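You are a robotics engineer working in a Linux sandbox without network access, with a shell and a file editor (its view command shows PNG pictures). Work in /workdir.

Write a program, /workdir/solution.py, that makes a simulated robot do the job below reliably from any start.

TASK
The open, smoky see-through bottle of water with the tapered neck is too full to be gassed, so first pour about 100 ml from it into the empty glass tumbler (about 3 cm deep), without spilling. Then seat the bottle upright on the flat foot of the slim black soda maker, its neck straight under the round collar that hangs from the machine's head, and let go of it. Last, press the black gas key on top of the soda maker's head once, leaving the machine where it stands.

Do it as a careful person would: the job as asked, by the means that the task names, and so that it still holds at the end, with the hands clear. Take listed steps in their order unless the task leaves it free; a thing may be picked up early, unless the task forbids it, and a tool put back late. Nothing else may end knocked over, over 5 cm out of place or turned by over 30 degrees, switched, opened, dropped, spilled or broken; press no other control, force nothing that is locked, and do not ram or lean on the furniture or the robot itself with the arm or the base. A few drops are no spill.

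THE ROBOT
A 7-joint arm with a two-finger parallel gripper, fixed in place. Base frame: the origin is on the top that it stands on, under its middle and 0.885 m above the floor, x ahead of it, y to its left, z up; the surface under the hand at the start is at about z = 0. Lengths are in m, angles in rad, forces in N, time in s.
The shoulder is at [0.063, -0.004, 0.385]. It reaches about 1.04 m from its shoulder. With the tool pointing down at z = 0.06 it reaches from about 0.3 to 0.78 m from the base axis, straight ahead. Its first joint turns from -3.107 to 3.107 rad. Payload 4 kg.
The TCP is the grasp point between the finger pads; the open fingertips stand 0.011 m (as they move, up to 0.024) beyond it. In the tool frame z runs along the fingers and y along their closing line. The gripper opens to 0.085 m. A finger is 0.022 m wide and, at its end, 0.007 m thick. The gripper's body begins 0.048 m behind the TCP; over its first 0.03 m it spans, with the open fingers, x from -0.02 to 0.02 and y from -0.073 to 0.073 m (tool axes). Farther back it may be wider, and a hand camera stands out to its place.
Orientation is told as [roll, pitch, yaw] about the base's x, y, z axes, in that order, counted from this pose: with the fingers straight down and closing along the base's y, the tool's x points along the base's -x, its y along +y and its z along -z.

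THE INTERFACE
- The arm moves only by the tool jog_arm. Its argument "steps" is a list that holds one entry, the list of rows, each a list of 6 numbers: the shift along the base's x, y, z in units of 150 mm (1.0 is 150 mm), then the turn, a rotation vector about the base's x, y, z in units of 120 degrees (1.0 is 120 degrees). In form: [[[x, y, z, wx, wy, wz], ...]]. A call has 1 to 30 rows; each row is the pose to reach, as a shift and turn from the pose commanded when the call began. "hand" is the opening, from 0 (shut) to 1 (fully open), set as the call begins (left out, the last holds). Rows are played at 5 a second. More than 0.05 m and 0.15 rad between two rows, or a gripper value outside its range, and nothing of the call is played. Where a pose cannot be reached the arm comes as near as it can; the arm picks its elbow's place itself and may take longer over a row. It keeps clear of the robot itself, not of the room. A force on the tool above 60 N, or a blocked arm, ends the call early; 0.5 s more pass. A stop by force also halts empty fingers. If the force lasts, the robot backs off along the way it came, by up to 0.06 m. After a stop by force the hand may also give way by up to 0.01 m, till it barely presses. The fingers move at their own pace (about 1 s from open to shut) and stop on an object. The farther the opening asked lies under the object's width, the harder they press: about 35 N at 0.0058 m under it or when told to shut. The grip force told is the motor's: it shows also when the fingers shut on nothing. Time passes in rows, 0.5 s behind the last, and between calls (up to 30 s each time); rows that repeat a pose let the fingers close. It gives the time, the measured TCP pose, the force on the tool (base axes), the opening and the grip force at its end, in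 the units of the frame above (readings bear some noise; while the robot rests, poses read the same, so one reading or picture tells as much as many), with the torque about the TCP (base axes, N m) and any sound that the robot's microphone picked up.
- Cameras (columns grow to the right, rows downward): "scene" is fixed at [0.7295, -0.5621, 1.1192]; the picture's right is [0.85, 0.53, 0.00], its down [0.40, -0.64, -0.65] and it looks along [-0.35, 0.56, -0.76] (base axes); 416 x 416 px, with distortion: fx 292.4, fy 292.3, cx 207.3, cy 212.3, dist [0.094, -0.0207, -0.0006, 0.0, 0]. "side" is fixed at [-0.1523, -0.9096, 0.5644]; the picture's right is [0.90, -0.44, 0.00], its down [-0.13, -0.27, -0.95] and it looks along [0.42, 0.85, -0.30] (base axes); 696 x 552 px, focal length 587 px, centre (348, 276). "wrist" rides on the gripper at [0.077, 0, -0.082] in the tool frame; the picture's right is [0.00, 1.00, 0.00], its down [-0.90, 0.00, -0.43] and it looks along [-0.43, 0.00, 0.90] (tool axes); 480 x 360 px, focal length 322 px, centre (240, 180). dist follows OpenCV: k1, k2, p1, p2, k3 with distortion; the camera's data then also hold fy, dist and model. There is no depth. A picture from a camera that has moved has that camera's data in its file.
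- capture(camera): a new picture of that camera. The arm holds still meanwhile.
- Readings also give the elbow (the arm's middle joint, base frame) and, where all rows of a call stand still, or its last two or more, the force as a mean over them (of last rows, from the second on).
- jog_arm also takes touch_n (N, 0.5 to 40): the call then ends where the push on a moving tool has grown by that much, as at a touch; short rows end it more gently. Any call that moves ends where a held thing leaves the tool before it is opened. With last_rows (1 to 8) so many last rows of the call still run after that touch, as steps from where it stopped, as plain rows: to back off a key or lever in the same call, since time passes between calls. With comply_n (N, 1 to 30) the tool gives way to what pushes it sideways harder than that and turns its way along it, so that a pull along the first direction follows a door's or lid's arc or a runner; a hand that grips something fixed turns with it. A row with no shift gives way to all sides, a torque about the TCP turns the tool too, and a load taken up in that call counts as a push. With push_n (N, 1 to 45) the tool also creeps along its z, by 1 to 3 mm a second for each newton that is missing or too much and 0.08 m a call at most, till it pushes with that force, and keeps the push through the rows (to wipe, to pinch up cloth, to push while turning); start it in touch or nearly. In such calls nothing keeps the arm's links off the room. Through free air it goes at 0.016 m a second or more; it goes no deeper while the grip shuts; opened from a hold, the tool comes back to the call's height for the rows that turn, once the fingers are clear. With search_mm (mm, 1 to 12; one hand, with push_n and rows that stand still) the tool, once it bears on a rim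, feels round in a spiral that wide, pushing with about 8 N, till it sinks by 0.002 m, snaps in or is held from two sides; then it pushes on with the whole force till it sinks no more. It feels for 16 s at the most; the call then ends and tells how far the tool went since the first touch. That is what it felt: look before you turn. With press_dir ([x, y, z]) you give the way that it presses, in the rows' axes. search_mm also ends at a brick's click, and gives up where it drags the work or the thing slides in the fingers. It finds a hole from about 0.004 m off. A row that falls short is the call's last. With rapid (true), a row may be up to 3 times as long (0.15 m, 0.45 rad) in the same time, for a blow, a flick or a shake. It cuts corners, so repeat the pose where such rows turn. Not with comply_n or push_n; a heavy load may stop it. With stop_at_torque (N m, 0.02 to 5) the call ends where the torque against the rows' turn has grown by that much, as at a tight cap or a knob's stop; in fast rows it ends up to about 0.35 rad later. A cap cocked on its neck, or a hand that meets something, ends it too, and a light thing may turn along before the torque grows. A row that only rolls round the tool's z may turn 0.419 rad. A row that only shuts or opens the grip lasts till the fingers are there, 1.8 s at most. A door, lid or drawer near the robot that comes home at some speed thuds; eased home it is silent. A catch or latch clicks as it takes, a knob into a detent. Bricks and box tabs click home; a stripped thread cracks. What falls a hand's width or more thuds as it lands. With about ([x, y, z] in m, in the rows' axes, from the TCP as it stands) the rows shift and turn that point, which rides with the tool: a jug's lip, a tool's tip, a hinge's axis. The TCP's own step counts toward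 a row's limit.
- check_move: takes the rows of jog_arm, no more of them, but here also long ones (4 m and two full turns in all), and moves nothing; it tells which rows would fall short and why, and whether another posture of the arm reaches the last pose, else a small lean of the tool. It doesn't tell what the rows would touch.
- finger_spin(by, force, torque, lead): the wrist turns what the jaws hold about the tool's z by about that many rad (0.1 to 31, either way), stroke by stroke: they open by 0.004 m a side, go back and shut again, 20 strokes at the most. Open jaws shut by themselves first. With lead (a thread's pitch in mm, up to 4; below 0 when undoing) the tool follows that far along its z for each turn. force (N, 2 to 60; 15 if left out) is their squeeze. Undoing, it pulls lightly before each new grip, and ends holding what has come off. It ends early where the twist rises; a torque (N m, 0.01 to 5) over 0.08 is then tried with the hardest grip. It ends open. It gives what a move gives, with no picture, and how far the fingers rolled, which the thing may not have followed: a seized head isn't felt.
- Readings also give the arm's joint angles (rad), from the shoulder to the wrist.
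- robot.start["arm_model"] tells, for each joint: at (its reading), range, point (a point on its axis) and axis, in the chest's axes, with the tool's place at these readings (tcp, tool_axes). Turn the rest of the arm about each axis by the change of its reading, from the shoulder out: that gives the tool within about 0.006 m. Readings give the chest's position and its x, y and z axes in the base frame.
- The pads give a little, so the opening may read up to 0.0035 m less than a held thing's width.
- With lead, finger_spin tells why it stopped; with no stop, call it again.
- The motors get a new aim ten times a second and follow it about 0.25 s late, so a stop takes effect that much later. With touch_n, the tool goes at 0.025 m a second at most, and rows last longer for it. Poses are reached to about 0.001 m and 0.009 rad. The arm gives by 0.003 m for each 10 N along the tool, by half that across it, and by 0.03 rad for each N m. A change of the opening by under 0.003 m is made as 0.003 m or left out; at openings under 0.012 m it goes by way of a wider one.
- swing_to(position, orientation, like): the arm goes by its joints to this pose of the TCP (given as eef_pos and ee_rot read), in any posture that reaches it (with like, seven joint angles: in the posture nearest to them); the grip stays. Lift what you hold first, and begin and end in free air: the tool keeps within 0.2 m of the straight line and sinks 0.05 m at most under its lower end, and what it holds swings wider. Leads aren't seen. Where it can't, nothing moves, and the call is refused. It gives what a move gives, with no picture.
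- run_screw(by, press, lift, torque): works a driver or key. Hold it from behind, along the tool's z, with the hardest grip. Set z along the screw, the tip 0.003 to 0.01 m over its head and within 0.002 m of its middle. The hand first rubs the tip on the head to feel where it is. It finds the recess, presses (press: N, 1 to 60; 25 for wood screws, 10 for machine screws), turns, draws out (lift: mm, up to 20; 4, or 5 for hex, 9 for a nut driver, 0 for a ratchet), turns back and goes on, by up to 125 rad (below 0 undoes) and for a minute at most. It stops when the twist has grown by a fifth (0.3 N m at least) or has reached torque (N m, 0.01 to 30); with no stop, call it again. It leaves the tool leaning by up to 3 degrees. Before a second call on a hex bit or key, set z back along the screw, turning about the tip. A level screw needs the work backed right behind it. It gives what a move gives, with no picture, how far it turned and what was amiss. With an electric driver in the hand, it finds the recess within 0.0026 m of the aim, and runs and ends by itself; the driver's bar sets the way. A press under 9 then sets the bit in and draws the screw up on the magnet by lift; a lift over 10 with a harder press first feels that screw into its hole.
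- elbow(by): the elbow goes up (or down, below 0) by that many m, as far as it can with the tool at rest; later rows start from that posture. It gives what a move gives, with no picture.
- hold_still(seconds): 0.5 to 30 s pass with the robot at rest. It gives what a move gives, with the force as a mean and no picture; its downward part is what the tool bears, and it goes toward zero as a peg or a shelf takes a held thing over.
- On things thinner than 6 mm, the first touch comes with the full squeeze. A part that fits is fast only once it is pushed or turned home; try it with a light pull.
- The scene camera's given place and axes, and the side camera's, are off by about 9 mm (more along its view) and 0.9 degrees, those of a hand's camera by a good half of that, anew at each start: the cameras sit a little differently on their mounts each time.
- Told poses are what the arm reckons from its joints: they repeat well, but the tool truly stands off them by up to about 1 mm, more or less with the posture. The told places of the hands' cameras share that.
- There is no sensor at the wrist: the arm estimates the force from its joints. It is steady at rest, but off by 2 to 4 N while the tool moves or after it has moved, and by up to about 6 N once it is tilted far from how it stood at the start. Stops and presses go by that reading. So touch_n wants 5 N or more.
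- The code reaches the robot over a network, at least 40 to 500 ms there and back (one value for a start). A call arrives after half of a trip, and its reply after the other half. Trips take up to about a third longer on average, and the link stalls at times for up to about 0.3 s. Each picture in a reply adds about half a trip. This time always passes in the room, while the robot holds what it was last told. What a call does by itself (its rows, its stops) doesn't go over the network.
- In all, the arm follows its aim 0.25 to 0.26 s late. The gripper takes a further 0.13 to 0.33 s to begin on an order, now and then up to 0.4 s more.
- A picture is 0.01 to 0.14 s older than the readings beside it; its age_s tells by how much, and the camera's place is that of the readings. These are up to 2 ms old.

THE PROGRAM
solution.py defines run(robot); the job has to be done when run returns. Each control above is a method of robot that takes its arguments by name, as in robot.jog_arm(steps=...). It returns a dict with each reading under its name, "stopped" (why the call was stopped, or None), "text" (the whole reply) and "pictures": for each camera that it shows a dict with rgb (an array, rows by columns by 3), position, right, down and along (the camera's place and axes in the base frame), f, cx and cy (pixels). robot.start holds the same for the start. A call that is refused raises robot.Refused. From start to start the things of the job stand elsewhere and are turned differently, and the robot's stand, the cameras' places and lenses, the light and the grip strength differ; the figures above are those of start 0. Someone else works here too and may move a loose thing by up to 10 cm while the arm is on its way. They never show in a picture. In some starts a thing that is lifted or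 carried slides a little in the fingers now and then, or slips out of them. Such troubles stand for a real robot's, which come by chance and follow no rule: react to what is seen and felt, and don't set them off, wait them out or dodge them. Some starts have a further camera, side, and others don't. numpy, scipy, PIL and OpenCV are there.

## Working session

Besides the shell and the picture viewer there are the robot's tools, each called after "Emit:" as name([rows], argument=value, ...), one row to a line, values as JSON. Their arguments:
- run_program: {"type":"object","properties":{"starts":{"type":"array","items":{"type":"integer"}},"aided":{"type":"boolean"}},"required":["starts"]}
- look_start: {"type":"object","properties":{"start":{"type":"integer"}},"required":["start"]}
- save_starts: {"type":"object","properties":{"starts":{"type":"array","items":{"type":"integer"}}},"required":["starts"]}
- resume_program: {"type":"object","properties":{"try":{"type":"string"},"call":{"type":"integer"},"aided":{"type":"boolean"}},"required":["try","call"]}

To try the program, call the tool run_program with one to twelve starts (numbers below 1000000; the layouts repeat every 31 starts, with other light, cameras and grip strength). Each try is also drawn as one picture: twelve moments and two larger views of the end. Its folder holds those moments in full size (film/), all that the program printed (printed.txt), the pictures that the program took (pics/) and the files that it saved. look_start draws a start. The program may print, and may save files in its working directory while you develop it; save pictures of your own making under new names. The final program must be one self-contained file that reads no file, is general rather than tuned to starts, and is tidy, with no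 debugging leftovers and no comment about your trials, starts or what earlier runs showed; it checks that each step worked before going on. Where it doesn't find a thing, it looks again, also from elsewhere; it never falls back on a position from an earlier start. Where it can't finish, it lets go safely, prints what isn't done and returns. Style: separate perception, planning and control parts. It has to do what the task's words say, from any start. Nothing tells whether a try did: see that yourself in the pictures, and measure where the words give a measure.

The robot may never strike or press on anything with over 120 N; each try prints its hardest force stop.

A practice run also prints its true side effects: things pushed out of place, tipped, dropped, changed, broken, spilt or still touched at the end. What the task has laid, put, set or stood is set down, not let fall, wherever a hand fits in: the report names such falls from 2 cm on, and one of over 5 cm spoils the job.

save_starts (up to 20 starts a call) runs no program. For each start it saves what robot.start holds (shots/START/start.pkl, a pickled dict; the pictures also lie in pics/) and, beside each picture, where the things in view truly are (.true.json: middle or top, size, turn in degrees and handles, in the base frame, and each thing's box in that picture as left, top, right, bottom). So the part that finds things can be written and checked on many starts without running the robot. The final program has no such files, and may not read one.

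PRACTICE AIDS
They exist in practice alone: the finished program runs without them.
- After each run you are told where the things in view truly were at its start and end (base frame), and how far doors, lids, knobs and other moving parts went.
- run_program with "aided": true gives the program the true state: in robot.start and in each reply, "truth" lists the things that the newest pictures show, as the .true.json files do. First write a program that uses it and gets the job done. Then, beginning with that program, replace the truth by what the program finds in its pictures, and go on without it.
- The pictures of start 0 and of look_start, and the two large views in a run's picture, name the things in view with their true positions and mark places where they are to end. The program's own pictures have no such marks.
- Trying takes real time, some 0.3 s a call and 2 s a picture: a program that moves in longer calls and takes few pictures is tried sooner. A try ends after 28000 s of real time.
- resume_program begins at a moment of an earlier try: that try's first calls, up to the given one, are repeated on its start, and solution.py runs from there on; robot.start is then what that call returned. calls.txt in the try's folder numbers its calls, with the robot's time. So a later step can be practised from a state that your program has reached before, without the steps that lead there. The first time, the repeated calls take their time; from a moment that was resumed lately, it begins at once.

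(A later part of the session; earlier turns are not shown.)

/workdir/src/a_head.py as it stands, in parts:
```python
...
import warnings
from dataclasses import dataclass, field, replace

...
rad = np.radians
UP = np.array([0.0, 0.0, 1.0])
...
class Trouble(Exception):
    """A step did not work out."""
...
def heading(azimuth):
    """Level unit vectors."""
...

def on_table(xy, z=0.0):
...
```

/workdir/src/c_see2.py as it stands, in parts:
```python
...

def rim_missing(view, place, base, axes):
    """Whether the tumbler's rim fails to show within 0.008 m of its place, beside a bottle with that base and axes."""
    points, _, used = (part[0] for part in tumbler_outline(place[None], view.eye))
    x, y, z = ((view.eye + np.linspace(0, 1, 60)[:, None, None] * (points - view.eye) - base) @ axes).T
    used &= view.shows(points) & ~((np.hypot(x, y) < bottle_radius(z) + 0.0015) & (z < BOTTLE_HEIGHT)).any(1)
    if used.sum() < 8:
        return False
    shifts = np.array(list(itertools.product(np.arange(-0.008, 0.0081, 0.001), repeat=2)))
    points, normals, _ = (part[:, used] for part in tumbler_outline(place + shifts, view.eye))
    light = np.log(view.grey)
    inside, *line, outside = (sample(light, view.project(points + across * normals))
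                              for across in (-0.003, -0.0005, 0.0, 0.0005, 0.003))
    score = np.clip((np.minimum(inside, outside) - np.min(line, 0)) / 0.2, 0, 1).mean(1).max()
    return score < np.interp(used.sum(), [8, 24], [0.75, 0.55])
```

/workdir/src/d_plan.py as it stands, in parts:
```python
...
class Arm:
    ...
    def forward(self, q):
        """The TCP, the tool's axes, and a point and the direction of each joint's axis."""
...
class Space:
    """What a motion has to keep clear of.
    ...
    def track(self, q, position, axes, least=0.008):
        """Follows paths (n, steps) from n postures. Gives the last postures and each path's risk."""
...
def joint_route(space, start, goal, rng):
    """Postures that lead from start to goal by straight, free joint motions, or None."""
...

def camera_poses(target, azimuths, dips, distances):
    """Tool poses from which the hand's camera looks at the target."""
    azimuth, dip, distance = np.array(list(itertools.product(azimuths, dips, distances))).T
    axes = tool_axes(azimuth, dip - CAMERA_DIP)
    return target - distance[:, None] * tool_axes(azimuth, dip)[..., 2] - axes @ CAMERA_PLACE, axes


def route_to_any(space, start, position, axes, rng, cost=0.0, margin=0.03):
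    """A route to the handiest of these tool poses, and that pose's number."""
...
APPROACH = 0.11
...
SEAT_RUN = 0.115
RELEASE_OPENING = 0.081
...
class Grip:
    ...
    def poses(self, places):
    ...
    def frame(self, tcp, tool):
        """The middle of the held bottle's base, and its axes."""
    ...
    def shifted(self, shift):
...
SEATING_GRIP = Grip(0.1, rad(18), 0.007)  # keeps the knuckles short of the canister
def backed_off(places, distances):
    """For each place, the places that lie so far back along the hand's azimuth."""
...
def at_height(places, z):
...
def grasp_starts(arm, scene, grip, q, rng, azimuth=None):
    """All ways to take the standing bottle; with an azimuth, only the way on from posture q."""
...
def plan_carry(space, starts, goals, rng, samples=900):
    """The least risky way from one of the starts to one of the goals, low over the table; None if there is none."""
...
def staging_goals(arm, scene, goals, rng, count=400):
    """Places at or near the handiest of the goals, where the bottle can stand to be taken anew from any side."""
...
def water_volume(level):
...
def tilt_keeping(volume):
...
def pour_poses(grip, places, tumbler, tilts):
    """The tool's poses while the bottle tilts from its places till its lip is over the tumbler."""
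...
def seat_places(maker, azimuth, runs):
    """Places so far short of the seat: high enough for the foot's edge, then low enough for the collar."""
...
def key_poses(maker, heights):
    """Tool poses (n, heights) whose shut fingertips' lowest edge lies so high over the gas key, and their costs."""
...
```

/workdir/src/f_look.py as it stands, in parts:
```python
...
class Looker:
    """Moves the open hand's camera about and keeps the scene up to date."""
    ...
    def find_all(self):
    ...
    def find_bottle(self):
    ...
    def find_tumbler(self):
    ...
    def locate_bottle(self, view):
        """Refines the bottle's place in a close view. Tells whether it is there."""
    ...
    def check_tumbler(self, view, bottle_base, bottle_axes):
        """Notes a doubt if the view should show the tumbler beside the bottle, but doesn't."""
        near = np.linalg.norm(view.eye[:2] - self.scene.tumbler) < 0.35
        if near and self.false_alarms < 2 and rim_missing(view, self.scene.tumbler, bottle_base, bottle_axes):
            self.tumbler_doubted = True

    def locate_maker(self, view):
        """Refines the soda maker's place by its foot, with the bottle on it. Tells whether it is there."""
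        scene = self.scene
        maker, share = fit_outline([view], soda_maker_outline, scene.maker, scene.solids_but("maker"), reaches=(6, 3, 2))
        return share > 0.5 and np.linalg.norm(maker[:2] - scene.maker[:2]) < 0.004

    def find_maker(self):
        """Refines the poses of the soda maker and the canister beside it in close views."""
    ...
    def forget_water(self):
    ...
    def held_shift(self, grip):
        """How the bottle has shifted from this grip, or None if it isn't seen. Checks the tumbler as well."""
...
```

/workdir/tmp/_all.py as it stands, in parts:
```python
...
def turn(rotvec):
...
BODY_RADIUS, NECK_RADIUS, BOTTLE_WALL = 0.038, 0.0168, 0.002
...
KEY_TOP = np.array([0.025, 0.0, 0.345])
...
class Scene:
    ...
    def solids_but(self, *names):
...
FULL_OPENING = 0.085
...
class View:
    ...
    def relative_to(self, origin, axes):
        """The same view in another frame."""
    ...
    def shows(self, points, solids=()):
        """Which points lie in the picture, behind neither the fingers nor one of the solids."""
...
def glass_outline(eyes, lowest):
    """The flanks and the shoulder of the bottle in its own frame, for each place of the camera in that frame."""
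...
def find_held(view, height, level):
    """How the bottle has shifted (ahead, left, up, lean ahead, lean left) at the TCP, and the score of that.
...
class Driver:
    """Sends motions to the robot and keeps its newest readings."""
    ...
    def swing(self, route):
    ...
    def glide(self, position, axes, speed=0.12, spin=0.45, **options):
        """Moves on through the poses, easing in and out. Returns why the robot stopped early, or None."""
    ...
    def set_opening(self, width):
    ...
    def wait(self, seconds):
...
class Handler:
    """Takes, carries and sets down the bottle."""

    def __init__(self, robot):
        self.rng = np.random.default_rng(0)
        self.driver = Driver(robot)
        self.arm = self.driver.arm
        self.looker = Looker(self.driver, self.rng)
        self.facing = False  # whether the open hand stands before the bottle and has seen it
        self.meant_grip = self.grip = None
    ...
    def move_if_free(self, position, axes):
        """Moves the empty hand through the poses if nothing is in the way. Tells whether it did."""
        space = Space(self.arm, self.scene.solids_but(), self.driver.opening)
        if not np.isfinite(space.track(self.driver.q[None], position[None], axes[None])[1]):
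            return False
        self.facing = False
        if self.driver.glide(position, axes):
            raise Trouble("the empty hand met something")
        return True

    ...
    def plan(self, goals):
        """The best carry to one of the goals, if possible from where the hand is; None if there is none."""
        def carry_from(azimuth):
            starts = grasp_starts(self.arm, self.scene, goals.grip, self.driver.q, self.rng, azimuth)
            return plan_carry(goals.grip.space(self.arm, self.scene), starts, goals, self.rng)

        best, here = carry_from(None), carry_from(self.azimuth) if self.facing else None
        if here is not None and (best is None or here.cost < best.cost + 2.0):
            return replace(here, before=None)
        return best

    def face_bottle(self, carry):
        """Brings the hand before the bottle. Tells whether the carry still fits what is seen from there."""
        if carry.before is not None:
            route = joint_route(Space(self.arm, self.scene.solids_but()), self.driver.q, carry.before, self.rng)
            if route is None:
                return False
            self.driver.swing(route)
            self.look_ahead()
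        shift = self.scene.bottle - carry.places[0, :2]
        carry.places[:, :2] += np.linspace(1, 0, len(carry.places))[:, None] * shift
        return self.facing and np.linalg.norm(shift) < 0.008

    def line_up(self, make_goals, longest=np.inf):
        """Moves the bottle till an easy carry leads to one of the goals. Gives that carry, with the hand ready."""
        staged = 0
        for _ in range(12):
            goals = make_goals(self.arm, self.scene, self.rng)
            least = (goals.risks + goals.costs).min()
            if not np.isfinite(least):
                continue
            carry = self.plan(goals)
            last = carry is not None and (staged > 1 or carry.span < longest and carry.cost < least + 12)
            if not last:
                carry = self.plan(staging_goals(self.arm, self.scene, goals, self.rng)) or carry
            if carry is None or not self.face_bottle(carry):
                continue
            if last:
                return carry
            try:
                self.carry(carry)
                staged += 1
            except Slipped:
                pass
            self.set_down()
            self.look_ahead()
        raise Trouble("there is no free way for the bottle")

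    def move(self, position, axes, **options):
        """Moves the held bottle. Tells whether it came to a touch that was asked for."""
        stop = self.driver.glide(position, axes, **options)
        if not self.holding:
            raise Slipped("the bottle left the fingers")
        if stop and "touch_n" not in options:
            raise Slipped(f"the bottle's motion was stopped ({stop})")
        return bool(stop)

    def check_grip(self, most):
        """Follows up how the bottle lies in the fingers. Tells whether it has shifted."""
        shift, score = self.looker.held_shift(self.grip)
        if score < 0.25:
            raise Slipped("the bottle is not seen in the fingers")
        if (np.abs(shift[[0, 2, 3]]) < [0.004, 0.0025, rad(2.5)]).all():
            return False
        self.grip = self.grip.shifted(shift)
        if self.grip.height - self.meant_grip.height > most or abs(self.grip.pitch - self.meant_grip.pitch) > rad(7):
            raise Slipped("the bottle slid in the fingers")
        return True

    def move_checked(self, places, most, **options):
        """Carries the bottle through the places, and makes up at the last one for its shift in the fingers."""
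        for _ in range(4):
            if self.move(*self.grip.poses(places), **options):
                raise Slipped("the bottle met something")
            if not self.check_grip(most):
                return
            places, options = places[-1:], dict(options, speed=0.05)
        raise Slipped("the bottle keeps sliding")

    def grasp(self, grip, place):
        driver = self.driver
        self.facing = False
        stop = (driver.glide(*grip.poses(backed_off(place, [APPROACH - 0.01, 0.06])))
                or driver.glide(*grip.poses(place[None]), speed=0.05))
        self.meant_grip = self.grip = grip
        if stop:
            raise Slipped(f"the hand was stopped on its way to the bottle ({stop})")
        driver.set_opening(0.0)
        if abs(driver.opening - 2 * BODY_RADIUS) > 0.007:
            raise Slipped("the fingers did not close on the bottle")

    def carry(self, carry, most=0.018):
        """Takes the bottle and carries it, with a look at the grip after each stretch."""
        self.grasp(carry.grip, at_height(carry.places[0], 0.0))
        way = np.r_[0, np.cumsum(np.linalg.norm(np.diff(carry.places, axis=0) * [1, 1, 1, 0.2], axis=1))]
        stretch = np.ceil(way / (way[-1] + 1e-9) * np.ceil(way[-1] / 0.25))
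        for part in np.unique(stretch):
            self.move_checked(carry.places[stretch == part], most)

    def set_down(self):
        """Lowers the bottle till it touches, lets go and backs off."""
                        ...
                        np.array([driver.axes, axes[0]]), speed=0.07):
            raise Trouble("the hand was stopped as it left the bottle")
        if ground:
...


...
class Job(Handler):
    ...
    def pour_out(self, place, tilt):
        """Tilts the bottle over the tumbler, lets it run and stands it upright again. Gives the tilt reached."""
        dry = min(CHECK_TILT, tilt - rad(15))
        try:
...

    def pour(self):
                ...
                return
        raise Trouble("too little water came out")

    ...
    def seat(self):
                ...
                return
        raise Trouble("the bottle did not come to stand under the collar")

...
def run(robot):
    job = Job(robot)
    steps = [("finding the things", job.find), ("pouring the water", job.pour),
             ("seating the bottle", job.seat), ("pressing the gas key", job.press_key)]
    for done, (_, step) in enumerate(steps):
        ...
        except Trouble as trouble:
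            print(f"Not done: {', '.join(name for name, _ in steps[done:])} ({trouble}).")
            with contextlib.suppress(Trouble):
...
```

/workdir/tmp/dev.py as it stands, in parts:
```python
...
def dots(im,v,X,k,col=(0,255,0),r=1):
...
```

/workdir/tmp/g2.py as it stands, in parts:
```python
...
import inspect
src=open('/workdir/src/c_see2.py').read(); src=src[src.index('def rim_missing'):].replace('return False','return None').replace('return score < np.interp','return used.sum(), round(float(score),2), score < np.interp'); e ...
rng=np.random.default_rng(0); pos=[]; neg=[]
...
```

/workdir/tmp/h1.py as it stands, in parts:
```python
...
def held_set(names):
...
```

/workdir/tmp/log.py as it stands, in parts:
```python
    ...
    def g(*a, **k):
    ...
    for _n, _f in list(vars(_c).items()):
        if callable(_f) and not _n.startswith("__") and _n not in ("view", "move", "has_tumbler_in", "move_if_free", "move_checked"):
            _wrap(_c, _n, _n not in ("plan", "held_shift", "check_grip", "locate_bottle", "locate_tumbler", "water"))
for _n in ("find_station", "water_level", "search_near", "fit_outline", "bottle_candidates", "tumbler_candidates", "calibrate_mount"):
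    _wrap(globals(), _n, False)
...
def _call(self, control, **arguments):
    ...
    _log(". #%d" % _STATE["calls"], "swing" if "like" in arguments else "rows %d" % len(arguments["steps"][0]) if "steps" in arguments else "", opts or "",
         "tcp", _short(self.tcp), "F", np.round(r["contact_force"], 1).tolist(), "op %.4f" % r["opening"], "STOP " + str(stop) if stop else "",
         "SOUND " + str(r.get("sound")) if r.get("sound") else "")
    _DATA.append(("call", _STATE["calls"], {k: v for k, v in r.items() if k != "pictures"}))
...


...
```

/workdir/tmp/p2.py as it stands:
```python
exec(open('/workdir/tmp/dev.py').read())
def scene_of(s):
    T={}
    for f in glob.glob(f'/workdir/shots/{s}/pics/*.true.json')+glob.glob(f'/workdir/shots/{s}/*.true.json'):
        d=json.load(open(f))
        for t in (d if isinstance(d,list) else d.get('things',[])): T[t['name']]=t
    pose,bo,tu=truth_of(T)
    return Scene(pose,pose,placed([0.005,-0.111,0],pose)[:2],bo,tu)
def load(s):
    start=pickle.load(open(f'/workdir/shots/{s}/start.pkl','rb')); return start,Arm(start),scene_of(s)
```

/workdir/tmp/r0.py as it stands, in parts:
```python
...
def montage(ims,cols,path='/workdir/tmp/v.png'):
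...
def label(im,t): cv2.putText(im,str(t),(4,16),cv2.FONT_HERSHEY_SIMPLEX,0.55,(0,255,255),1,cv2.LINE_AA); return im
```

```bash
cd /workdir && cat > src/g_job.py <<'E'
# ---------------------------------------------------------------------------
# Control: handling the bottle
# ---------------------------------------------------------------------------

OVER_BOTTLE = 0.25  # the TCP's height at which the hand clears the bottle's neck
MOST_SHIFT = 0.008  # of the bottle, for a plan to hold


class Setback(Trouble):
    """The bottle has to be set down and taken anew."""


class Handler:
    """Takes, carries and sets down the bottle."""

    def __init__(self, robot):
        self.rng = np.random.default_rng(0)
        self.driver = Driver(robot)
        self.arm = self.driver.arm
        self.looker = Looker(self.driver, self.rng)
        self.facing = False  # whether the open hand stands before the bottle and has seen it
        self.meant_grip = self.grip = None

    @property
    def scene(self):
        return self.looker.scene

    @property
    def place(self):
        return self.grip.place(self.driver.tcp, self.driver.axes)

    @property
    def azimuth(self):
        return np.arctan2(self.driver.axes[1, 2], self.driver.axes[0, 2])

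    @property
    def holding(self):
        return self.grip is not None and self.driver.opening > 2 * BODY_RADIUS - 0.012

    def standing_place(self, azimuth):
        return np.r_[self.scene.bottle, self.scene.ground(self.scene.bottle), azimuth]

    def rise(self, height=OVER_BOTTLE):
        """Lifts the empty hand straight up toward that height, as far as the way is free."""
        driver, self.facing = self.driver, False
        top = way_up(Space(self.arm, self.scene.solids_but(), driver.opening), driver.q, height)
        if top is not None and driver.glide(self.arm.forward(top)[0], driver.axes):
            raise Trouble("the empty hand met something")

    def look_ahead(self):
        """Checks the bottle's and the tumbler's places from here, and tells whether they hold. If not, seeks them."""
        looker, view = self.looker, self.looker.view()
        seen = looker.locate_bottle(view)
        looker.check_tumbler(view, self.standing_place(0.0)[:3], np.eye(3))
        if seen and not looker.tumbler_doubted:
            return True
        self.rise()
        if not seen:
            looker.find_bottle()
        if looker.tumbler_doubted:
            looker.find_tumbler()
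        return False

    def come_before(self, posture):
        """Swings the open hand over that posture before the bottle, looks, comes down to it and looks again."""
        driver, bottle = self.driver, self.scene.bottle
        self.rise()
        space = Space(self.arm, self.scene.solids_but())
        top = way_up(space, posture, OVER_BOTTLE)
        route = joint_route(space, driver.q, posture if top is None else top, self.rng)
        if route is None:
            return
        driver.swing(route)
        if top is not None:
            if not self.look_ahead() or np.linalg.norm(self.scene.bottle - bottle) > MOST_SHIFT:
                return
            position, axes = self.arm.forward(posture)[:2]
            if driver.glide(position + 0.025 * UP, axes) or driver.glide(position, axes, speed=0.025, touch_n=9.0):
                self.looker.tumbler_doubted = True
        self.facing = self.look_ahead()

    def plan(self, goals):
        """The best carry to one of the goals, if possible from where the hand is; None if there is none."""
        def carry_from(azimuth):
            starts = grasp_starts(self.arm, self.scene, goals.grip, self.driver.q, self.rng, azimuth)
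            return plan_carry(goals.grip.space(self.arm, self.scene), starts, goals, self.rng)

        best, here = carry_from(None), carry_from(self.azimuth) if self.facing else None
        if here is not None and (best is None or here.cost < best.cost + 2.0):
            return replace(here, before=None)
        return best

    def face_bottle(self, carry):
        """Brings the hand before the bottle. Tells whether the carry still fits what is seen from there."""
        if carry.before is not None:
            self.come_before(carry.before)
        shift = self.scene.bottle - carry.places[0, :2]
        carry.places[:, :2] += np.linspace(1, 0, len(carry.places))[:, None] * shift
        return self.facing and np.linalg.norm(shift) < MOST_SHIFT

    def line_up(self, make_goals, longest=np.inf):
        """Moves the bottle till an easy carry leads to one of the goals. Gives that carry, with the hand ready."""
        staged = 0
        for _ in range(14):
            goals = make_goals(self.arm, self.scene, self.rng)
            least = (goals.risks + goals.costs).min()
            if not np.isfinite(least):
                continue
            carry = self.plan(goals)
            last = carry is not None and (staged > 1 or carry.span < longest and carry.cost < least + 12)
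            if not last:
                carry = self.plan(staging_goals(self.arm, self.scene, goals, self.rng)) or carry
            if carry is None or not self.face_bottle(carry):
                continue
            if last:
                return carry
            with contextlib.suppress(Setback):
                self.carry(carry)
                staged += 1
            self.set_down()
            self.facing = self.look_ahead()
        raise Trouble("there is no free way for the bottle")

    def move(self, position, axes, **options):
        """Moves the held bottle through the tool's poses."""
        stop = self.driver.glide(position, axes, **options)
        if not self.holding:
            raise Setback("the bottle left the fingers")
        if stop:
            raise Setback(f"the bottle's motion was stopped ({stop})")

    def check_grip(self, most):
        """Follows up how the bottle lies in the fingers; it may slide down by `most`. Tells whether it has shifted."""
        shift = self.looker.held_shift(self.grip)
        if shift is None:
            raise Setback("the bottle is not seen in the fingers")
        shift = np.where(np.abs(shift) > [0.0025, np.inf, 0.0025, rad(3), np.inf], shift, 0.0)
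        self.grip = self.grip.shifted(shift)
        if (np.abs(np.subtract(astuple(self.grip), astuple(self.meant_grip))) > [most, rad(7), 0.006]).any():
            raise Setback("the bottle slid in the fingers")
        if self.looker.tumbler_doubted:
            raise Setback("the tumbler is not in its place")
        return shift.any()

    def move_checked(self, places, most, **options):
        """Carries the bottle through the places, and makes up at the last one for its shift in the fingers."""
        for _ in range(4):
            self.move(*self.grip.poses(places), **options)
            if not self.check_grip(most):
                return
            places, options = places[-1:], dict(options, speed=0.05)
        raise Setback("the bottle keeps sliding")

    def grasp(self, grip, azimuth):
        """Takes the bottle from before it, after a last look from close by."""
        driver, place = self.driver, self.standing_place(azimuth)
        self.facing, self.meant_grip = False, grip
        if (driver.glide(*grip.poses(backed_off(place, [APPROACH - 0.01, 0.065])))
                or not self.looker.locate_bottle(self.looker.view())
                or np.linalg.norm(self.scene.bottle - place[:2]) > MOST_SHIFT
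                or driver.glide(*grip.poses(backed_off(self.standing_place(azimuth), [0.05, 0.0])), speed=0.05)):
            raise Setback("the bottle is not where it was")
        driver.set_opening(0.0)
        self.grip = grip
        if abs(driver.opening - 2 * BODY_RADIUS) > 0.007:
            raise Setback("the fingers did not close on the bottle")

    def carry(self, carry, most=0.018):
        """Takes the bottle and carries it, with a look at the grip after each stretch."""
        self.grasp(carry.grip, carry.places[0, 3])
        way = np.r_[0, np.cumsum(np.linalg.norm(np.diff(carry.places, axis=0) * [1, 1, 1, 0.2], axis=1))]
        stretch = np.ceil(way / (way[-1] + 1e-9) * np.ceil(way[-1] / 0.2))
        for part in np.unique(stretch):
            self.move_checked(carry.places[stretch == part], most)

    def lower(self):
        """Lowers the held bottle till it touches."""
        driver, place = self.driver, self.place
        ground = self.scene.ground(place)
        if place[2] > ground + 0.005:
            driver.glide(*self.grip.poses(at_height(place, ground + 0.004)[None]), speed=0.025, touch_n=8.0)
        slid = max(self.grip.height - self.meant_grip.height, 0.0)
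        for depth in (0.006, 0.014 + slid):
            if not self.holding or driver.glide(*self.grip.poses(at_height(place, ground - depth)[None]),
                                                speed=0.012, touch_n=6.0):
                return

    def set_down(self):
        """Stands the bottle down if it is in hand, lets go and backs off."""
        driver = self.driver
        if self.holding:
            self.lower()
        if self.grip is not None:
            self.scene.bottle = self.place[:2]
        place = self.standing_place(self.azimuth)
        if self.holding:
            driver.set_opening(RELEASE_OPENING if place[2] else FULL_OPENING)
        self.grip = None
        position, axes = self.meant_grip.poses(backed_off(place, [APPROACH]))
        run = max((driver.tcp - position[0]) @ heading(place[3]) - 0.045, 0.0)
        if driver.glide(np.vstack([driver.tcp - run * heading(place[3]), position]),
                        np.array([driver.axes, axes[0]]), speed=0.07):
            raise Trouble("the hand was stopped as it left the bottle")
        if driver.opening < FULL_OPENING - 0.002:
            driver.set_opening(FULL_OPENING)


# ---------------------------------------------------------------------------
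# Control: the job
# ---------------------------------------------------------------------------

POUR_ML, POUR_SHORT_ML = 100.0, 14.0
POUR_HEAD = rad(1.8)  # the tilt that keeps the water running over the lip
CHECK_TILT = rad(56)
SEAT_TOLERANCE = 0.006


class Job(Handler):
    """The task's steps; each one raises Trouble if it did not work."""

    def find(self):
        self.looker.find_all()

    @property
    def tilted(self):
        return np.arccos(np.clip(self.grip.frame(self.driver.tcp, self.driver.axes)[1][2, 2], -1, 1))

    def tilt(self, place, end, **options):
        tilts = np.linspace(self.tilted, end, int(abs(end - self.tilted) / rad(3)) + 2)[1:]
        position, axes = pour_poses(self.grip, place[None], self.scene.tumbler, tilts)
        self.move(position[0], axes[0], **options)

    def pour_out(self, place, tilt):
        """Tilts the bottle over the tumbler, lets it run and stands it upright again."""
        dry = min(CHECK_TILT, tilt - rad(15))
        try:
            self.tilt(place, dry)
            self.check_grip(0.028)
            self.tilt(place, tilt - rad(9), spin=0.3)
            self.looker.forget_water()
            self.tilt(place, tilt - rad(0.7), spin=0.06)
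            self.tilt(place, tilt, spin=0.03)
            self.driver.wait(5.0)
        finally:
            if self.tilted > dry + rad(2):
                self.tilt(place, dry)
                with contextlib.suppress(Setback):
                    self.check_grip(np.inf)
            self.tilt(place, 0.0)

    def pour(self):
        """Pours by the tilt at which the right amount stays in the bottle, and measures that amount afterwards."""
        looker, full, tilt, setbacks = self.looker, None, None, 0
        for _ in range(14):
            carry = self.line_up(pour_goals, longest=0.1)
            water = water_volume(looker.level)
            if tilt is None:
                full, tilt = water, tilt_keeping(water - POUR_ML) + POUR_HEAD
            try:
                self.carry(carry, 0.008 if setbacks < 3 else 0.02)
                self.pour_out(carry.places[-1], tilt)
            except Setback:
                setbacks += 1
            has_run = looker.level is None
            self.set_down()
            self.facing = self.look_ahead()
            missing = POUR_ML - (full - water_volume(looker.level))
            if missing < POUR_SHORT_ML:
                return
            if has_run:
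                tilt += min(tilt_keeping(full - POUR_ML) - tilt_keeping(full - POUR_ML + missing - POUR_SHORT_ML), rad(2))
        raise Trouble("too little water came out")

    def slide_in(self, azimuth, runs):
        """Brings the bottle over the foot by stages; backs out with it if that fails before it is well on."""
        maker = self.scene.maker
        try:
            for place in seat_places(maker, azimuth, runs):
                self.move_checked(place[None], 0.028, speed=0.025, touch_n=12.0)
        except Setback:
            run = (on_table(maker) - self.place[:3]) @ heading(maker[2])
            if self.holding and run > 0.02:
                self.move(*self.grip.poses(seat_places(maker, azimuth, np.linspace(run, SEAT_RUN, 5))), speed=0.04)
            raise

    def seat(self):
        scene, looker, before_seat = self.scene, self.looker, None
        self.rise()
        looker.find_maker()
        for _ in range(10):
            if scene.ground(scene.bottle) and not self.facing:
                self.come_before(before_seat)
                continue
            with contextlib.suppress(Setback):
                if scene.ground(scene.bottle):
                    self.driver.set_opening(RELEASE_OPENING)
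                    self.grasp(SEATING_GRIP, self.azimuth)
                    self.slide_in(self.azimuth, [0.0])
                else:
                    carry = self.line_up(seat_goals)
                    self.carry(carry)
                    self.slide_in(carry.places[-1, 3], [SEAT_RUN, 0.08, 0.05, 0.0])
            self.set_down()
            before_seat = self.driver.q
            self.facing = self.look_ahead()
            if scene.ground(scene.bottle) and not (self.facing and looker.maker_in_place(looker.view())):
                self.rise()
                looker.find_maker()
            if np.linalg.norm(scene.bottle - scene.maker[:2]) < SEAT_TOLERANCE:
                return
        raise Trouble("the bottle did not come to stand under the collar")

    def press_down(self):
        """Presses with the shut fingertips where the key should be, till it clicks. Tells whether it did."""
        driver = self.driver
        self.rise()
        driver.set_opening(0.0)
        position, axes, cost = key_poses(self.scene.maker, [0.05, 0.01, -0.014, -0.022])
        route, k = route_to_any(Space(self.arm, self.scene.solids_but(), 0.0), driver.q, position[:, 0], axes[:, 0],
                                self.rng, cost, margin=0.02)
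        driver.swing(route)
        driver.glide(position[k, 1], axes[k, 1], speed=0.05)
        clicks = driver.clicks
        for deeper, force in ((2, 15.0), (3, 9.0)):
            if driver.clicks == clicks:
                driver.glide(position[k, deeper], axes[k, deeper], speed=0.012, touch_n=force)
        driver.glide(position[k, 0], axes[k, 0], speed=0.06)
        self.rise(KEY_TOP[2] + 0.18)
        return driver.clicks > clicks

    def press_key(self):
        if self.press_down():
            return
        before = self.scene.maker
        self.driver.set_opening(FULL_OPENING)
        self.looker.find_maker()
        if np.linalg.norm(self.scene.maker[:2] - before[:2]) < 0.005 or not self.press_down():
            raise Trouble("the key was not heard to click")


def run(robot):
    job = Job(robot)
    steps = [("finding the things", job.find), ("pouring the water", job.pour),
             ("seating the bottle", job.seat), ("pressing the gas key", job.press_key)]
    for done, (_, step) in enumerate(steps):
        try:
            step()
        except Trouble as trouble:
            print(f"Not done: {', '.join(name for name, _ in steps[done:])} ({trouble}).")
            with contextlib.suppress(Trouble):
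                if job.grip is not None:
                    job.set_down()
            return
E
python - <<'E'
import re
def sub(path,a,b):
    s=open(path).read(); assert s.count(a)==1,(path,a,s.count(a)); open(path,'w').write(s.replace(a,b))
sub('/workdir/src/a_head.py','from dataclasses import dataclass, field, replace','from dataclasses import astuple, dataclass, field, replace')
sub('/workdir/src/d_plan.py','''def camera_poses(''','''def way_up(space, q, height):
    """The posture straight above q with the TCP at that height, or as near to it as is free; None if there is none."""
    tcp, tool = (part[0] for part in space.arm.forward(q)[:2])
    lifts = (height - tcp[2]) * np.array([1.0, 0.7, 0.4])
    position = tcp + lifts[:, None, None] * np.linspace(0, 1, 8)[:, None] * UP
    tops, risks = space.track(np.tile(q, (3, 1)), position, np.tile(tool, (3, 8, 1, 1)))
    free = np.isfinite(risks) & (lifts > 0.02)
    return tops[np.argmax(free)] if free.any() else None


def camera_poses(''')
sub('/workdir/src/f_look.py','''    def locate_maker(self, view):
        """Refines the soda maker's place by its foot, with the bottle on it. Tells whether it is there."""
''','''    def maker_in_place(self, view):
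        """Whether the soda maker's foot, with the bottle on it, shows where it was."""
''')
sub('/workdir/src/f_look.py','''        if near and self.false_alarms < 2 and rim_missing(view, self.scene.tumbler, bottle_base, bottle_axes):
            self.tumbler_doubted = True
''','''        if near and self.false_alarms < 2:
            self.tumbler_doubted |= rim_missing(view, self.scene.tumbler, self.scene.solids_but("tumbler", "bottle"),
                                                bottle_base, bottle_axes)
''')
sub('/workdir/src/c_see2.py','def rim_missing(view, place, base, axes):','def rim_missing(view, place, solids, base, axes):')
sub('/workdir/src/c_see2.py','used &= view.shows(points) & ~((np.hypot','used &= view.shows(points, solids) & ~((np.hypot')
E
cat tmp/dev.py tmp/h3.py | head -120
```

```text
import sys,pickle,time,glob,json; sys.path.insert(0,'/workdir')
import build
exec(compile(build.source(),'/workdir/tmp/_all.py','exec')); open('/workdir/tmp/_all.py','w').write(build.source())
np.set_printoptions(precision=4,suppress=True,linewidth=200)
def up(v,k,g=0.7):
    im=cv2.resize(v.rgb[:,:,::-1],None,fx=k,fy=k,interpolation=cv2.INTER_CUBIC); return (255*(np.clip(im,0,255)/255.)**g).astype(np.uint8)
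def dots(im,v,X,k,col=(0,255,0),r=1):
    for u in (v.project(np.asarray(X).reshape(-1,3))+0.5)*k-0.5: cv2.circle(im,tuple(int(round(a*16)) for a in u),16*r,col,-1,cv2.LINE_AA,4)
def truth_of(T):
    st=T['soda maker stand']; pose=np.array([*st['top'][:2],rad(st['yaw']+90)])
    return pose,np.array(T['soda bottle']['centre'][:2]),np.array(T['tumbler']['centre'][:2])
exec(open('/workdir/tmp/h1.py').read().split("if __name__")[0])
import multiprocessing as mp
P=dict(sat=0.15,bsat=0.2,bw=0.5,neg=0.8,shore=0.7,un=0.04)
for a in sys.argv[1:]:
    if '=' in a: k,v=a.split('='); P[k]=float(v)
def shore_strength(view,centres,radius,degrees,sigma):
    toward=np.arctan2(view.eye[1]-centres[:,1:2],view.eye[0]-centres[:,:1])
    outward=heading(toward+rad(degrees)); points=centres[:,None]+np.reshape(radius,(-1,1,1))*outward
    steps=colour_steps(view,points,sight_normals(points,np.cross(UP,outward),outward,view.eye),sigma)
    warmer=np.clip((steps[...,0]-steps[...,2])/0.15,-0.3,1); other=np.minimum(np.linalg.norm(steps,axis=-1)/0.3,1)
    return ((warmer+other)*view.shows(points)).mean(1)/2
def held_outline(shifts, eye, height):
    z = np.r_[np.linspace(0.106, 0.139, 8), np.linspace(0.141, 0.187, 12), np.linspace(0.193, 0.219, 6)]
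    base, axes = held_frames(shifts, height)
    local_eye = ((eye - base)[:, None] @ axes)[:, 0]
    points, normals, used = side_outline(np.zeros((len(base), 2)), local_eye.T[..., None], z,
                                         bottle_radius(z) - 0.0002, bottle_slope(z))
    share = np.linspace(0.15, 0.85, 5)[:, None]
    outward = np.hstack([unit((points[:, k, None] * (1 - share) + points[:, k + 1, None] * share) * [1, 1, 0]) for k in (7, 7 + len(z))])
    shoulder = 0.14 * UP + (BODY_RADIUS - 0.0002) * outward
    points, normals, used = joined((points, normals, used), (shoulder, sight_normals(shoulder, np.cross(UP, outward), outward, local_eye[:, None]), np.ones(outward.shape[:2], bool)))
    back = axes.transpose(0, 2, 1)
    return points @ back + base[:, None], normals @ back, used
def find_held2(view,height,level=None):
    spread=np.array([0.006,0.001,0.03,0.15,0.01])
    def scores(shifts,sigma):
        points,normals,used=held_outline(shifts,view.eye,height)
        used&=view.shows(points)
        steps=colour_steps(view,points,normals,sigma)
        beyond=np.max([np.linalg.norm(colour_steps(view,points+d*normals,normals,sigma),axis=-1) for d in (0.0008*sigma,0.0008*sigma+0.001)],0)
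        edge=(np.minimum(np.linalg.norm(steps,axis=-1)/P['sat'],1)*np.where(steps.sum(-1)>0,1,P['neg'])
              -P['bw']*np.minimum(beyond/P['bsat'],1))
        unmoved=np.exp(-0.5*((shifts/[0.003,0.002,0.002,0.03,0.01])**2).sum(1))
        s=(edge*used).sum(1)/(used.sum(1)+6)-0.02*((shifts/spread)**2).sum(1)+P['un']*unmoved
        if level is not None:
            base,axes=held_frames(shifts,height)
            s=s+P['shore']*shore_strength(view,base+level*axes[:,:,2],BODY_RADIUS-BOTTLE_WALL,np.linspace(115,245,27),sigma)
        return s
    rng=np.random.default_rng(0)
    shifts=np.array(list(itertools.product(np.arange(-0.012,0.0121,0.003),[0.0],np.arange(-0.036,0.0151,0.0015),np.arange(-0.32,0.321,0.02),[0.0])))
    step=np.array([0.001,0.0005,0.001,0.012,0.005])
    for sigma,keep,size in ((3.0,60,1.0),(2.0,40,0.7),(1.2,20,0.4),(1.2,10,0.25)):
        best=shifts[np.argsort(-scores(shifts,sigma))[:keep]]
        shifts=np.vstack([best,np.repeat(best,40,0)+rng.normal(0,size*step,(40*keep,5))])
    final=scores(shifts,1.2)
    return shifts[np.argmax(final)],final.max()
H=[h for h in held_set(['008_start0','009_start0','009_start7','009_start9']) if not (h['name']=='008_start0' and h['n'] in (93,95,126,128))]
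def one(i):
    h=H[i]; g=h['grip']; t=time.process_time()
    s,sc=find_held2(h['view'].relative_to(h['base'],h['axes']),g.height,h['level'] if h['tilt']<10 else None)
    b,ax=held_frames(s[None],g.height); c=b[0]+0.111*ax[0,:,2]-[0,0,0.111]
    tilt=np.degrees(np.arccos(min(1,(h['axes']@ax[0,:,2])[2])))
    return s,sc,c-h['c'],tilt,time.process_time()-t
if __name__=='__main__':
    cv2.setNumThreads(1)
    with mp.Pool() as p: res=p.map(one,range(len(H)))
    E=[]
    for h,(s,sc,e,tilt,t) in zip(H,res):
        bad=np.abs(e).max()>0.003 or abs(tilt-h['ttilt'])>2.5
        E.append([*(e*1000),tilt-h['ttilt'],sc])
        if bad or 'all' in sys.argv: print(h['name'],h['n'],'c',np.round(h['c']*1000,1),'err',np.round(e*1000,1),'lean %.1f tilt %.1f true %s sc %.2f'%(np.degrees(s[3]),tilt,h['ttilt'],sc))
    E=np.array(E); print(len(E),'median',np.median(E,0),'mad',np.median(np.abs(E-np.median(E,0)),0),'min sc',np.sort(E[:,4])[:5],'t',t)
```

```bash
cd /workdir && cat > tmp/ed.py <<'E'
def sub(path,a,b):
    path=path if path.startswith('/') else '/workdir/src/'+path
    s=open(path).read(); assert s.count(a)==1,(path,a,s.count(a)); open(path,'w').write(s.replace(a,b))
E
python - <<'E'
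exec(open('/workdir/tmp/ed.py').read())
sub('g_job.py','''        if top is not None and driver.glide(self.arm.forward(top)[0], driver.axes):
            raise Trouble("the empty hand met something")
''','''        if top is not None:
            lift = np.ptp(self.arm.forward(np.array([driver.q, top]))[0][:, 2])
            if driver.glide(driver.tcp + lift * UP, driver.axes):
                raise Trouble("the empty hand met something")
''')
sub('g_job.py','''            water = water_volume(looker.level)
            if tilt is None:
                full, tilt = water, tilt_keeping(water - POUR_ML) + POUR_HEAD
            try:
                self.carry(carry, 0.008 if setbacks < 3 else 0.02)
                self.pour_out(carry.places[-1], tilt)
            except Setback:
                setbacks += 1
            has_run = looker.level is None
            self.set_down()
            self.facing = self.look_ahead()
            missing = POUR_ML - (full - water_volume(looker.level))
            if missing < POUR_SHORT_ML:
                return
            if has_run:
                tilt += min(tilt_keeping(full - POUR_ML) - tilt_keeping(full - POUR_ML + missing - POUR_SHORT_ML), rad(2))
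''','''            if rest is None:
                rest = water_volume(looker.level) - POUR_ML
                tilt = tilt_keeping(rest) + POUR_HEAD
            poured = False
            with contextlib.suppress(Setback):
                self.carry(carry, 0.008 if attempt < 3 else 0.02)
                self.pour_out(carry.places[-1], tilt)
                poured = True
            self.set_down()
            self.facing = self.look_ahead()
            excess = water_volume(looker.level) - rest - POUR_SHORT_ML
            if excess < 0:
                return
            if poured:
                tilt += min(tilt_keeping(rest) - tilt_keeping(rest + excess), rad(2))
''')
sub('g_job.py','''        looker, full, tilt, setbacks = self.looker, None, None, 0
        for _ in range(14):
''','''        looker, rest, tilt = self.looker, None, None
        for attempt in range(14):
''')
sub('/workdir/tmp/log.py','''"SOUND " + str(r.get("sound")) if r.get("sound") else "")''','''"gf %.0f" % r["grip_force"], "HEARD " + str(r.get("heard")) if r.get("heard") else "")''')
sub('/workdir/tmp/log.py','''("view", "move", "has_tumbler_in", "move_if_free", "move_checked")''','''("view", "move", "move_checked", "standing_place", "check_tumbler", "forget_water")''')
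sub('/workdir/tmp/log.py','''("plan", "held_shift", "check_grip", "locate_bottle", "locate_tumbler", "water"))''','''("plan", "held_shift", "check_grip", "locate_bottle", "locate_tumbler", "maker_in_place"))''')
sub('/workdir/tmp/log.py','''"tumbler_candidates", "calibrate_mount"):''','''"tumbler_candidates", "calibrate_mount", "find_standing", "find_held", "rim_missing"):''')
sub('/workdir/tmp/log.py','''"STOP " + str(stop) if stop''','''"STOP " + str(stop)[:90] if stop''')
E
cat > tmp/h5.py <<'E'
exec(open('/workdir/tmp/h1.py').read().split("if __name__")[0])
import multiprocessing as mp
H=[h for h in held_set(['008_start0','009_start0','009_start7','009_start9']) if not (h['name']=='008_start0' and h['n'] in (93,95,126,128))]
def one(i):
    h=H[i]; g=h['grip']; t=time.process_time()
    s,sc=find_held(h['view'].relative_to(h['base'],h['axes']),g.height,h['level'] if h['tilt']<10 else None)
    ax=turn([-s[4],s[3],0]); b=s[:3]+g.height*(UP-ax[:,2]); c=b+0.111*ax[:,2]-[0,0,0.111]
    tilt=np.degrees(np.arccos(min(1,(h['axes']@ax[:,2])[2])))
    return s,sc,c-h['c'],tilt,time.process_time()-t
cv2.setNumThreads(1)
with mp.Pool() as p: res=p.map(one,range(len(H)))
E=[]
for h,(s,sc,e,tilt,t) in zip(H,res):
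    bad=np.abs(e).max()>0.003 or abs(tilt-h['ttilt'])>2.5
    E.append([*(e*1000),tilt-h['ttilt'],sc])
    if bad or 'all' in sys.argv: print(h['name'],h['n'],'c',np.round(h['c']*1000,1),'err',np.round(e*1000,1),'lean %.1f tilt %.1f true %s sc %.2f'%(np.degrees(s[3]),tilt,h['ttilt'],sc))
E=np.array(E); print(len(E),'median',np.median(E,0),'mad',np.median(np.abs(E-np.median(E,0)),0),'min sc',np.sort(E[:,4])[:5],'t',t)
E
export OMP_NUM_THREADS=1; time python tmp/h5.py; time python tmp/q1.py
```

```text
009_start0 237 c [-11.2  -0.4   9.3] err [ 8.   0.3 -3.6] lean -1.8 tilt 1.7 true 11 sc 0.81
009_start0 239 c [-9.2 -0.2 -1.4] err [ 7.2  0.6 -2.5] lean -5.3 tilt 5.1 true 17 sc 0.67
009_start0 241 c [-8.9 -0.1  1.4] err [ 7.3  0.3 -0.2] lean -1.2 tilt 1.5 true 17 sc 0.67
009_start0 243 c [-8.1 -0.7 -0.3] err [ 6.8  1.7 -0. ] lean -0.4 tilt 0.4 true 15 sc 0.77
009_start0 245 c [-7.7 -0.4 -0.9] err [6.7 0.9 0. ] lean -0.6 tilt 0.5 true 15 sc 0.76
009_start0 249 c [-8.8 -0.4 -1.1] err [ 7.6  1.4 -0. ] lean -2.7 tilt 2.5 true 15 sc 0.71
009_start9 252 c [7.7 0.1 2.1] err [-3.3 -0.1  1.1] lean 4.3 tilt 4.7 true 4 sc 0.82
009_start9 256 c [7.6 0.5 2.2] err [-1.3 -0.6  2.1] lean 7.9 tilt 7.7 true 4 sc 0.82
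009_start9 350 c [-1.6 -0.2  5.3] err [-0.7  0.   1.3] lean 4.9 tilt 4.8 true 2 sc 0.85
136 median [-0.2956  0.6787  0.0826  0.3732  0.9182] mad [0.5042 0.5244 0.4805 0.5297 0.0678] min sc [0.4094 0.4388 0.4586 0.4741 0.4823] t 0.5524453969999996
0 [ 0.63  0.07  0.05  1.14 -0.    1.93  2.57] [0.33 0.18 0.6 ] gap 0.066 | 2/2.6 2/1.0 2/0.7 2/0.8 2/1.0 2/1.1 
1 [ 1.02  0.27  0.2   1.23 -0.05  1.65  2.31] [0.33 0.33 0.51] gap 0.054 | 2/2.3 2/1.0 2/0.7 2/0.8 2/1.0 2/1.1 
2 [ 0.16  0.26 -0.43  1.18  0.11  1.72  2.57] [0.42 0.18 0.53] gap 0.090 | 2/2.6 2/1.0 2/0.7 2/0.8 2/1.0 2/1.1 
3 [ 1.05  0.23 -0.84  1.35  0.18  1.63  1.28] [0.01 0.38 0.51] gap 0.017 | 2/1.1 2/1.0 2/0.6 2/0.8 2/1.0 2/1.1 
4 [ 2.12 -0.34  1.33  1.35  0.35  1.86  2.44] [0.37 0.09 0.57] gap 0.110 | 2/2.5 2/1.0 2/0.7 2/0.8 2/1.0 2/1.1 
5 [-0.48  0.03  0.16  1.41 -0.    1.7  -2.5 ] [ 0.32 -0.19  0.54] gap 0.074 | 2/2.5 2/1.0 2/0.7 2/0.8 2/1.0 2/1.1 
6 [ 0.97  0.3  -1.06  1.18  0.27  1.8   1.19] [0.02 0.38 0.55] gap 0.030 | 2/1.7 2/1.1 2/0.4 2/0.8 2/1.0 2/1.0 
7 [ 1.04  0.42 -1.3   1.32  0.4   1.7   0.88] [-0.05  0.37  0.51] gap 0.016 | 2/1.8 2/1.1 2/0.4 2/0.8 2/1.0 2/1.0 
8 [ 1.22  0.16 -0.44  1.38  0.07  1.61  1.49] [0.06 0.37 0.51] gap 0.015 | 2/1.4 2/1.0 2/0.7 2/0.8 2/1.0 2/1.1 
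9 [ 0.92  0.26  0.07  1.13 -0.02  1.75  2.28] [0.33 0.32 0.54] gap 0.063 | 2/2.3 2/1.0 2/0.7 2/0.8 2/1.0 2/1.1 
10 [ 1.03  0.22 -0.8   1.21  0.16  1.77  1.36] [0.04 0.37 0.55] gap 0.030 | 2/1.2 2/1.0 2/0.7 2/0.8 2/1.0 2/1.1 
11 [ 1.03  0.19 -0.62  1.38  0.1   1.62  1.48] [0.07 0.37 0.5 ] gap 0.031 | 2/1.4 2/1.0 2/0.7 2/0.8 2/1.0 2/1.1 
12 [-1.06  0.33 -1.66  1.51  0.32  1.66  2.57] [0.37 0.06 0.5 ] gap 0.063 | 2/2.6 2/1.0 2/0.7 2/0.8 2/1.0 2/1.1 
13 [ 1.39  0.12 -0.04  1.42  0.    1.61  1.71] [0.11 0.36 0.5 ] gap 0.017 | 2/1.7 2/1.0 2/0.7 2/0.8 2/1.0 2/1.1 
14 [ 1.02  0.28 -1.    1.34  0.24  1.64  1.16] [-0.    0.38  0.51] gap 0.015 | 4/1.3 2/1.0 2/0.8 2/0.8 2/1.0 2/1.0 
15 [ 0.92  0.25  0.08  1.25 -0.02  1.64  2.3 ] [0.33 0.32 0.5 ] gap 0.062 | 2/2.3 2/1.0 2/0.7 2/0.8 2/1.0 2/1.1 
16 [ 0.02  0.27 -0.61  1.28  0.15  1.64  2.55] [0.42 0.18 0.5 ] gap 0.063 | 2/2.6 2/1.0 2/0.7 2/0.8 2/1.0 2/1.1 
17 [ 2.12 -0.3   1.37  1.4   0.3   1.8   2.44] [0.36 0.11 0.55] gap 0.110 | 2/2.5 2/1.0 2/0.7 2/0.8 2/1.0 2/1.1 
18 [ 0.62  0.06  0.06  1.2  -0.    1.88  2.58] [0.33 0.18 0.59] gap 0.065 | 2/2.6 2/1.0 2/0.7 2/0.8 2/1.0 2/1.1 
19 [ 1.96 -0.62  1.12  1.56  0.58  1.83  2.39] [ 0.38 -0.01  0.51] gap 0.063 | 2/2.4 2/1.0 2/0.7 2/0.8 2/1.0 2/1.1 
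real	0m44.916s
user	1m19.283s
sys	0m3.981s

real	0m4.754s
user	0m4.702s
sys	0m0.040s
```

```bash
cd /workdir && cat > tmp/h6.py <<'E'
exec(open('/workdir/tmp/h1.py').read().split("if __name__")[0])
H={(h['name'],h['n']):h for h in held_set(['009_start0'])}
ims=[]
for n in (224,237,239,243):
    h=H['009_start0',n]; g=h['grip']; v=h['view'].relative_to(h['base'],h['axes'])
    s,sc=find_held(v,g.height,h['level'])
    im=up(v,2,0.55)
    ax=turn([-s[4],s[3],0]); b=s[:3]+g.height*(UP-ax[:,2])
    P,_,u=glass_outline(((v.eye-b)@ax)[None],0.106); dots(im,v,P[0][u[0]]@ax.T+b,2,(0,0,255),2)
    print(n,s,sc,h['c'],h['ttilt'],h['yaw'],np.degrees(np.arctan2(h['axes'][1,0],h['axes'][0,0])))
    ims.append(label(im,n))
montage(ims,2)
E
python tmp/h6.py
```

```text
224 [-0.0031  0.0005  0.0091 -0.2638  0.0016] 0.6877061874682194 [-0.0037 -0.0006  0.0078] 14 -156.0 50.12034889212413
237 [-0.0029  0.      0.0057 -0.0314 -0.0056] 0.8089738589443909 [-0.0112 -0.0004  0.0093] 11 -156.0 49.970640579491665
239 [ 0.      0.0003 -0.0038 -0.0928  0.0025] 0.671692084205561 [-0.0092 -0.0002 -0.0014] 17 -156.0 50.260791938916576
243 [-0.0012  0.0011 -0.0003 -0.0066 -0.0015] 0.7663369101690966 [-0.0081 -0.0007 -0.0003] 15 -157.0 49.803258142521294
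```

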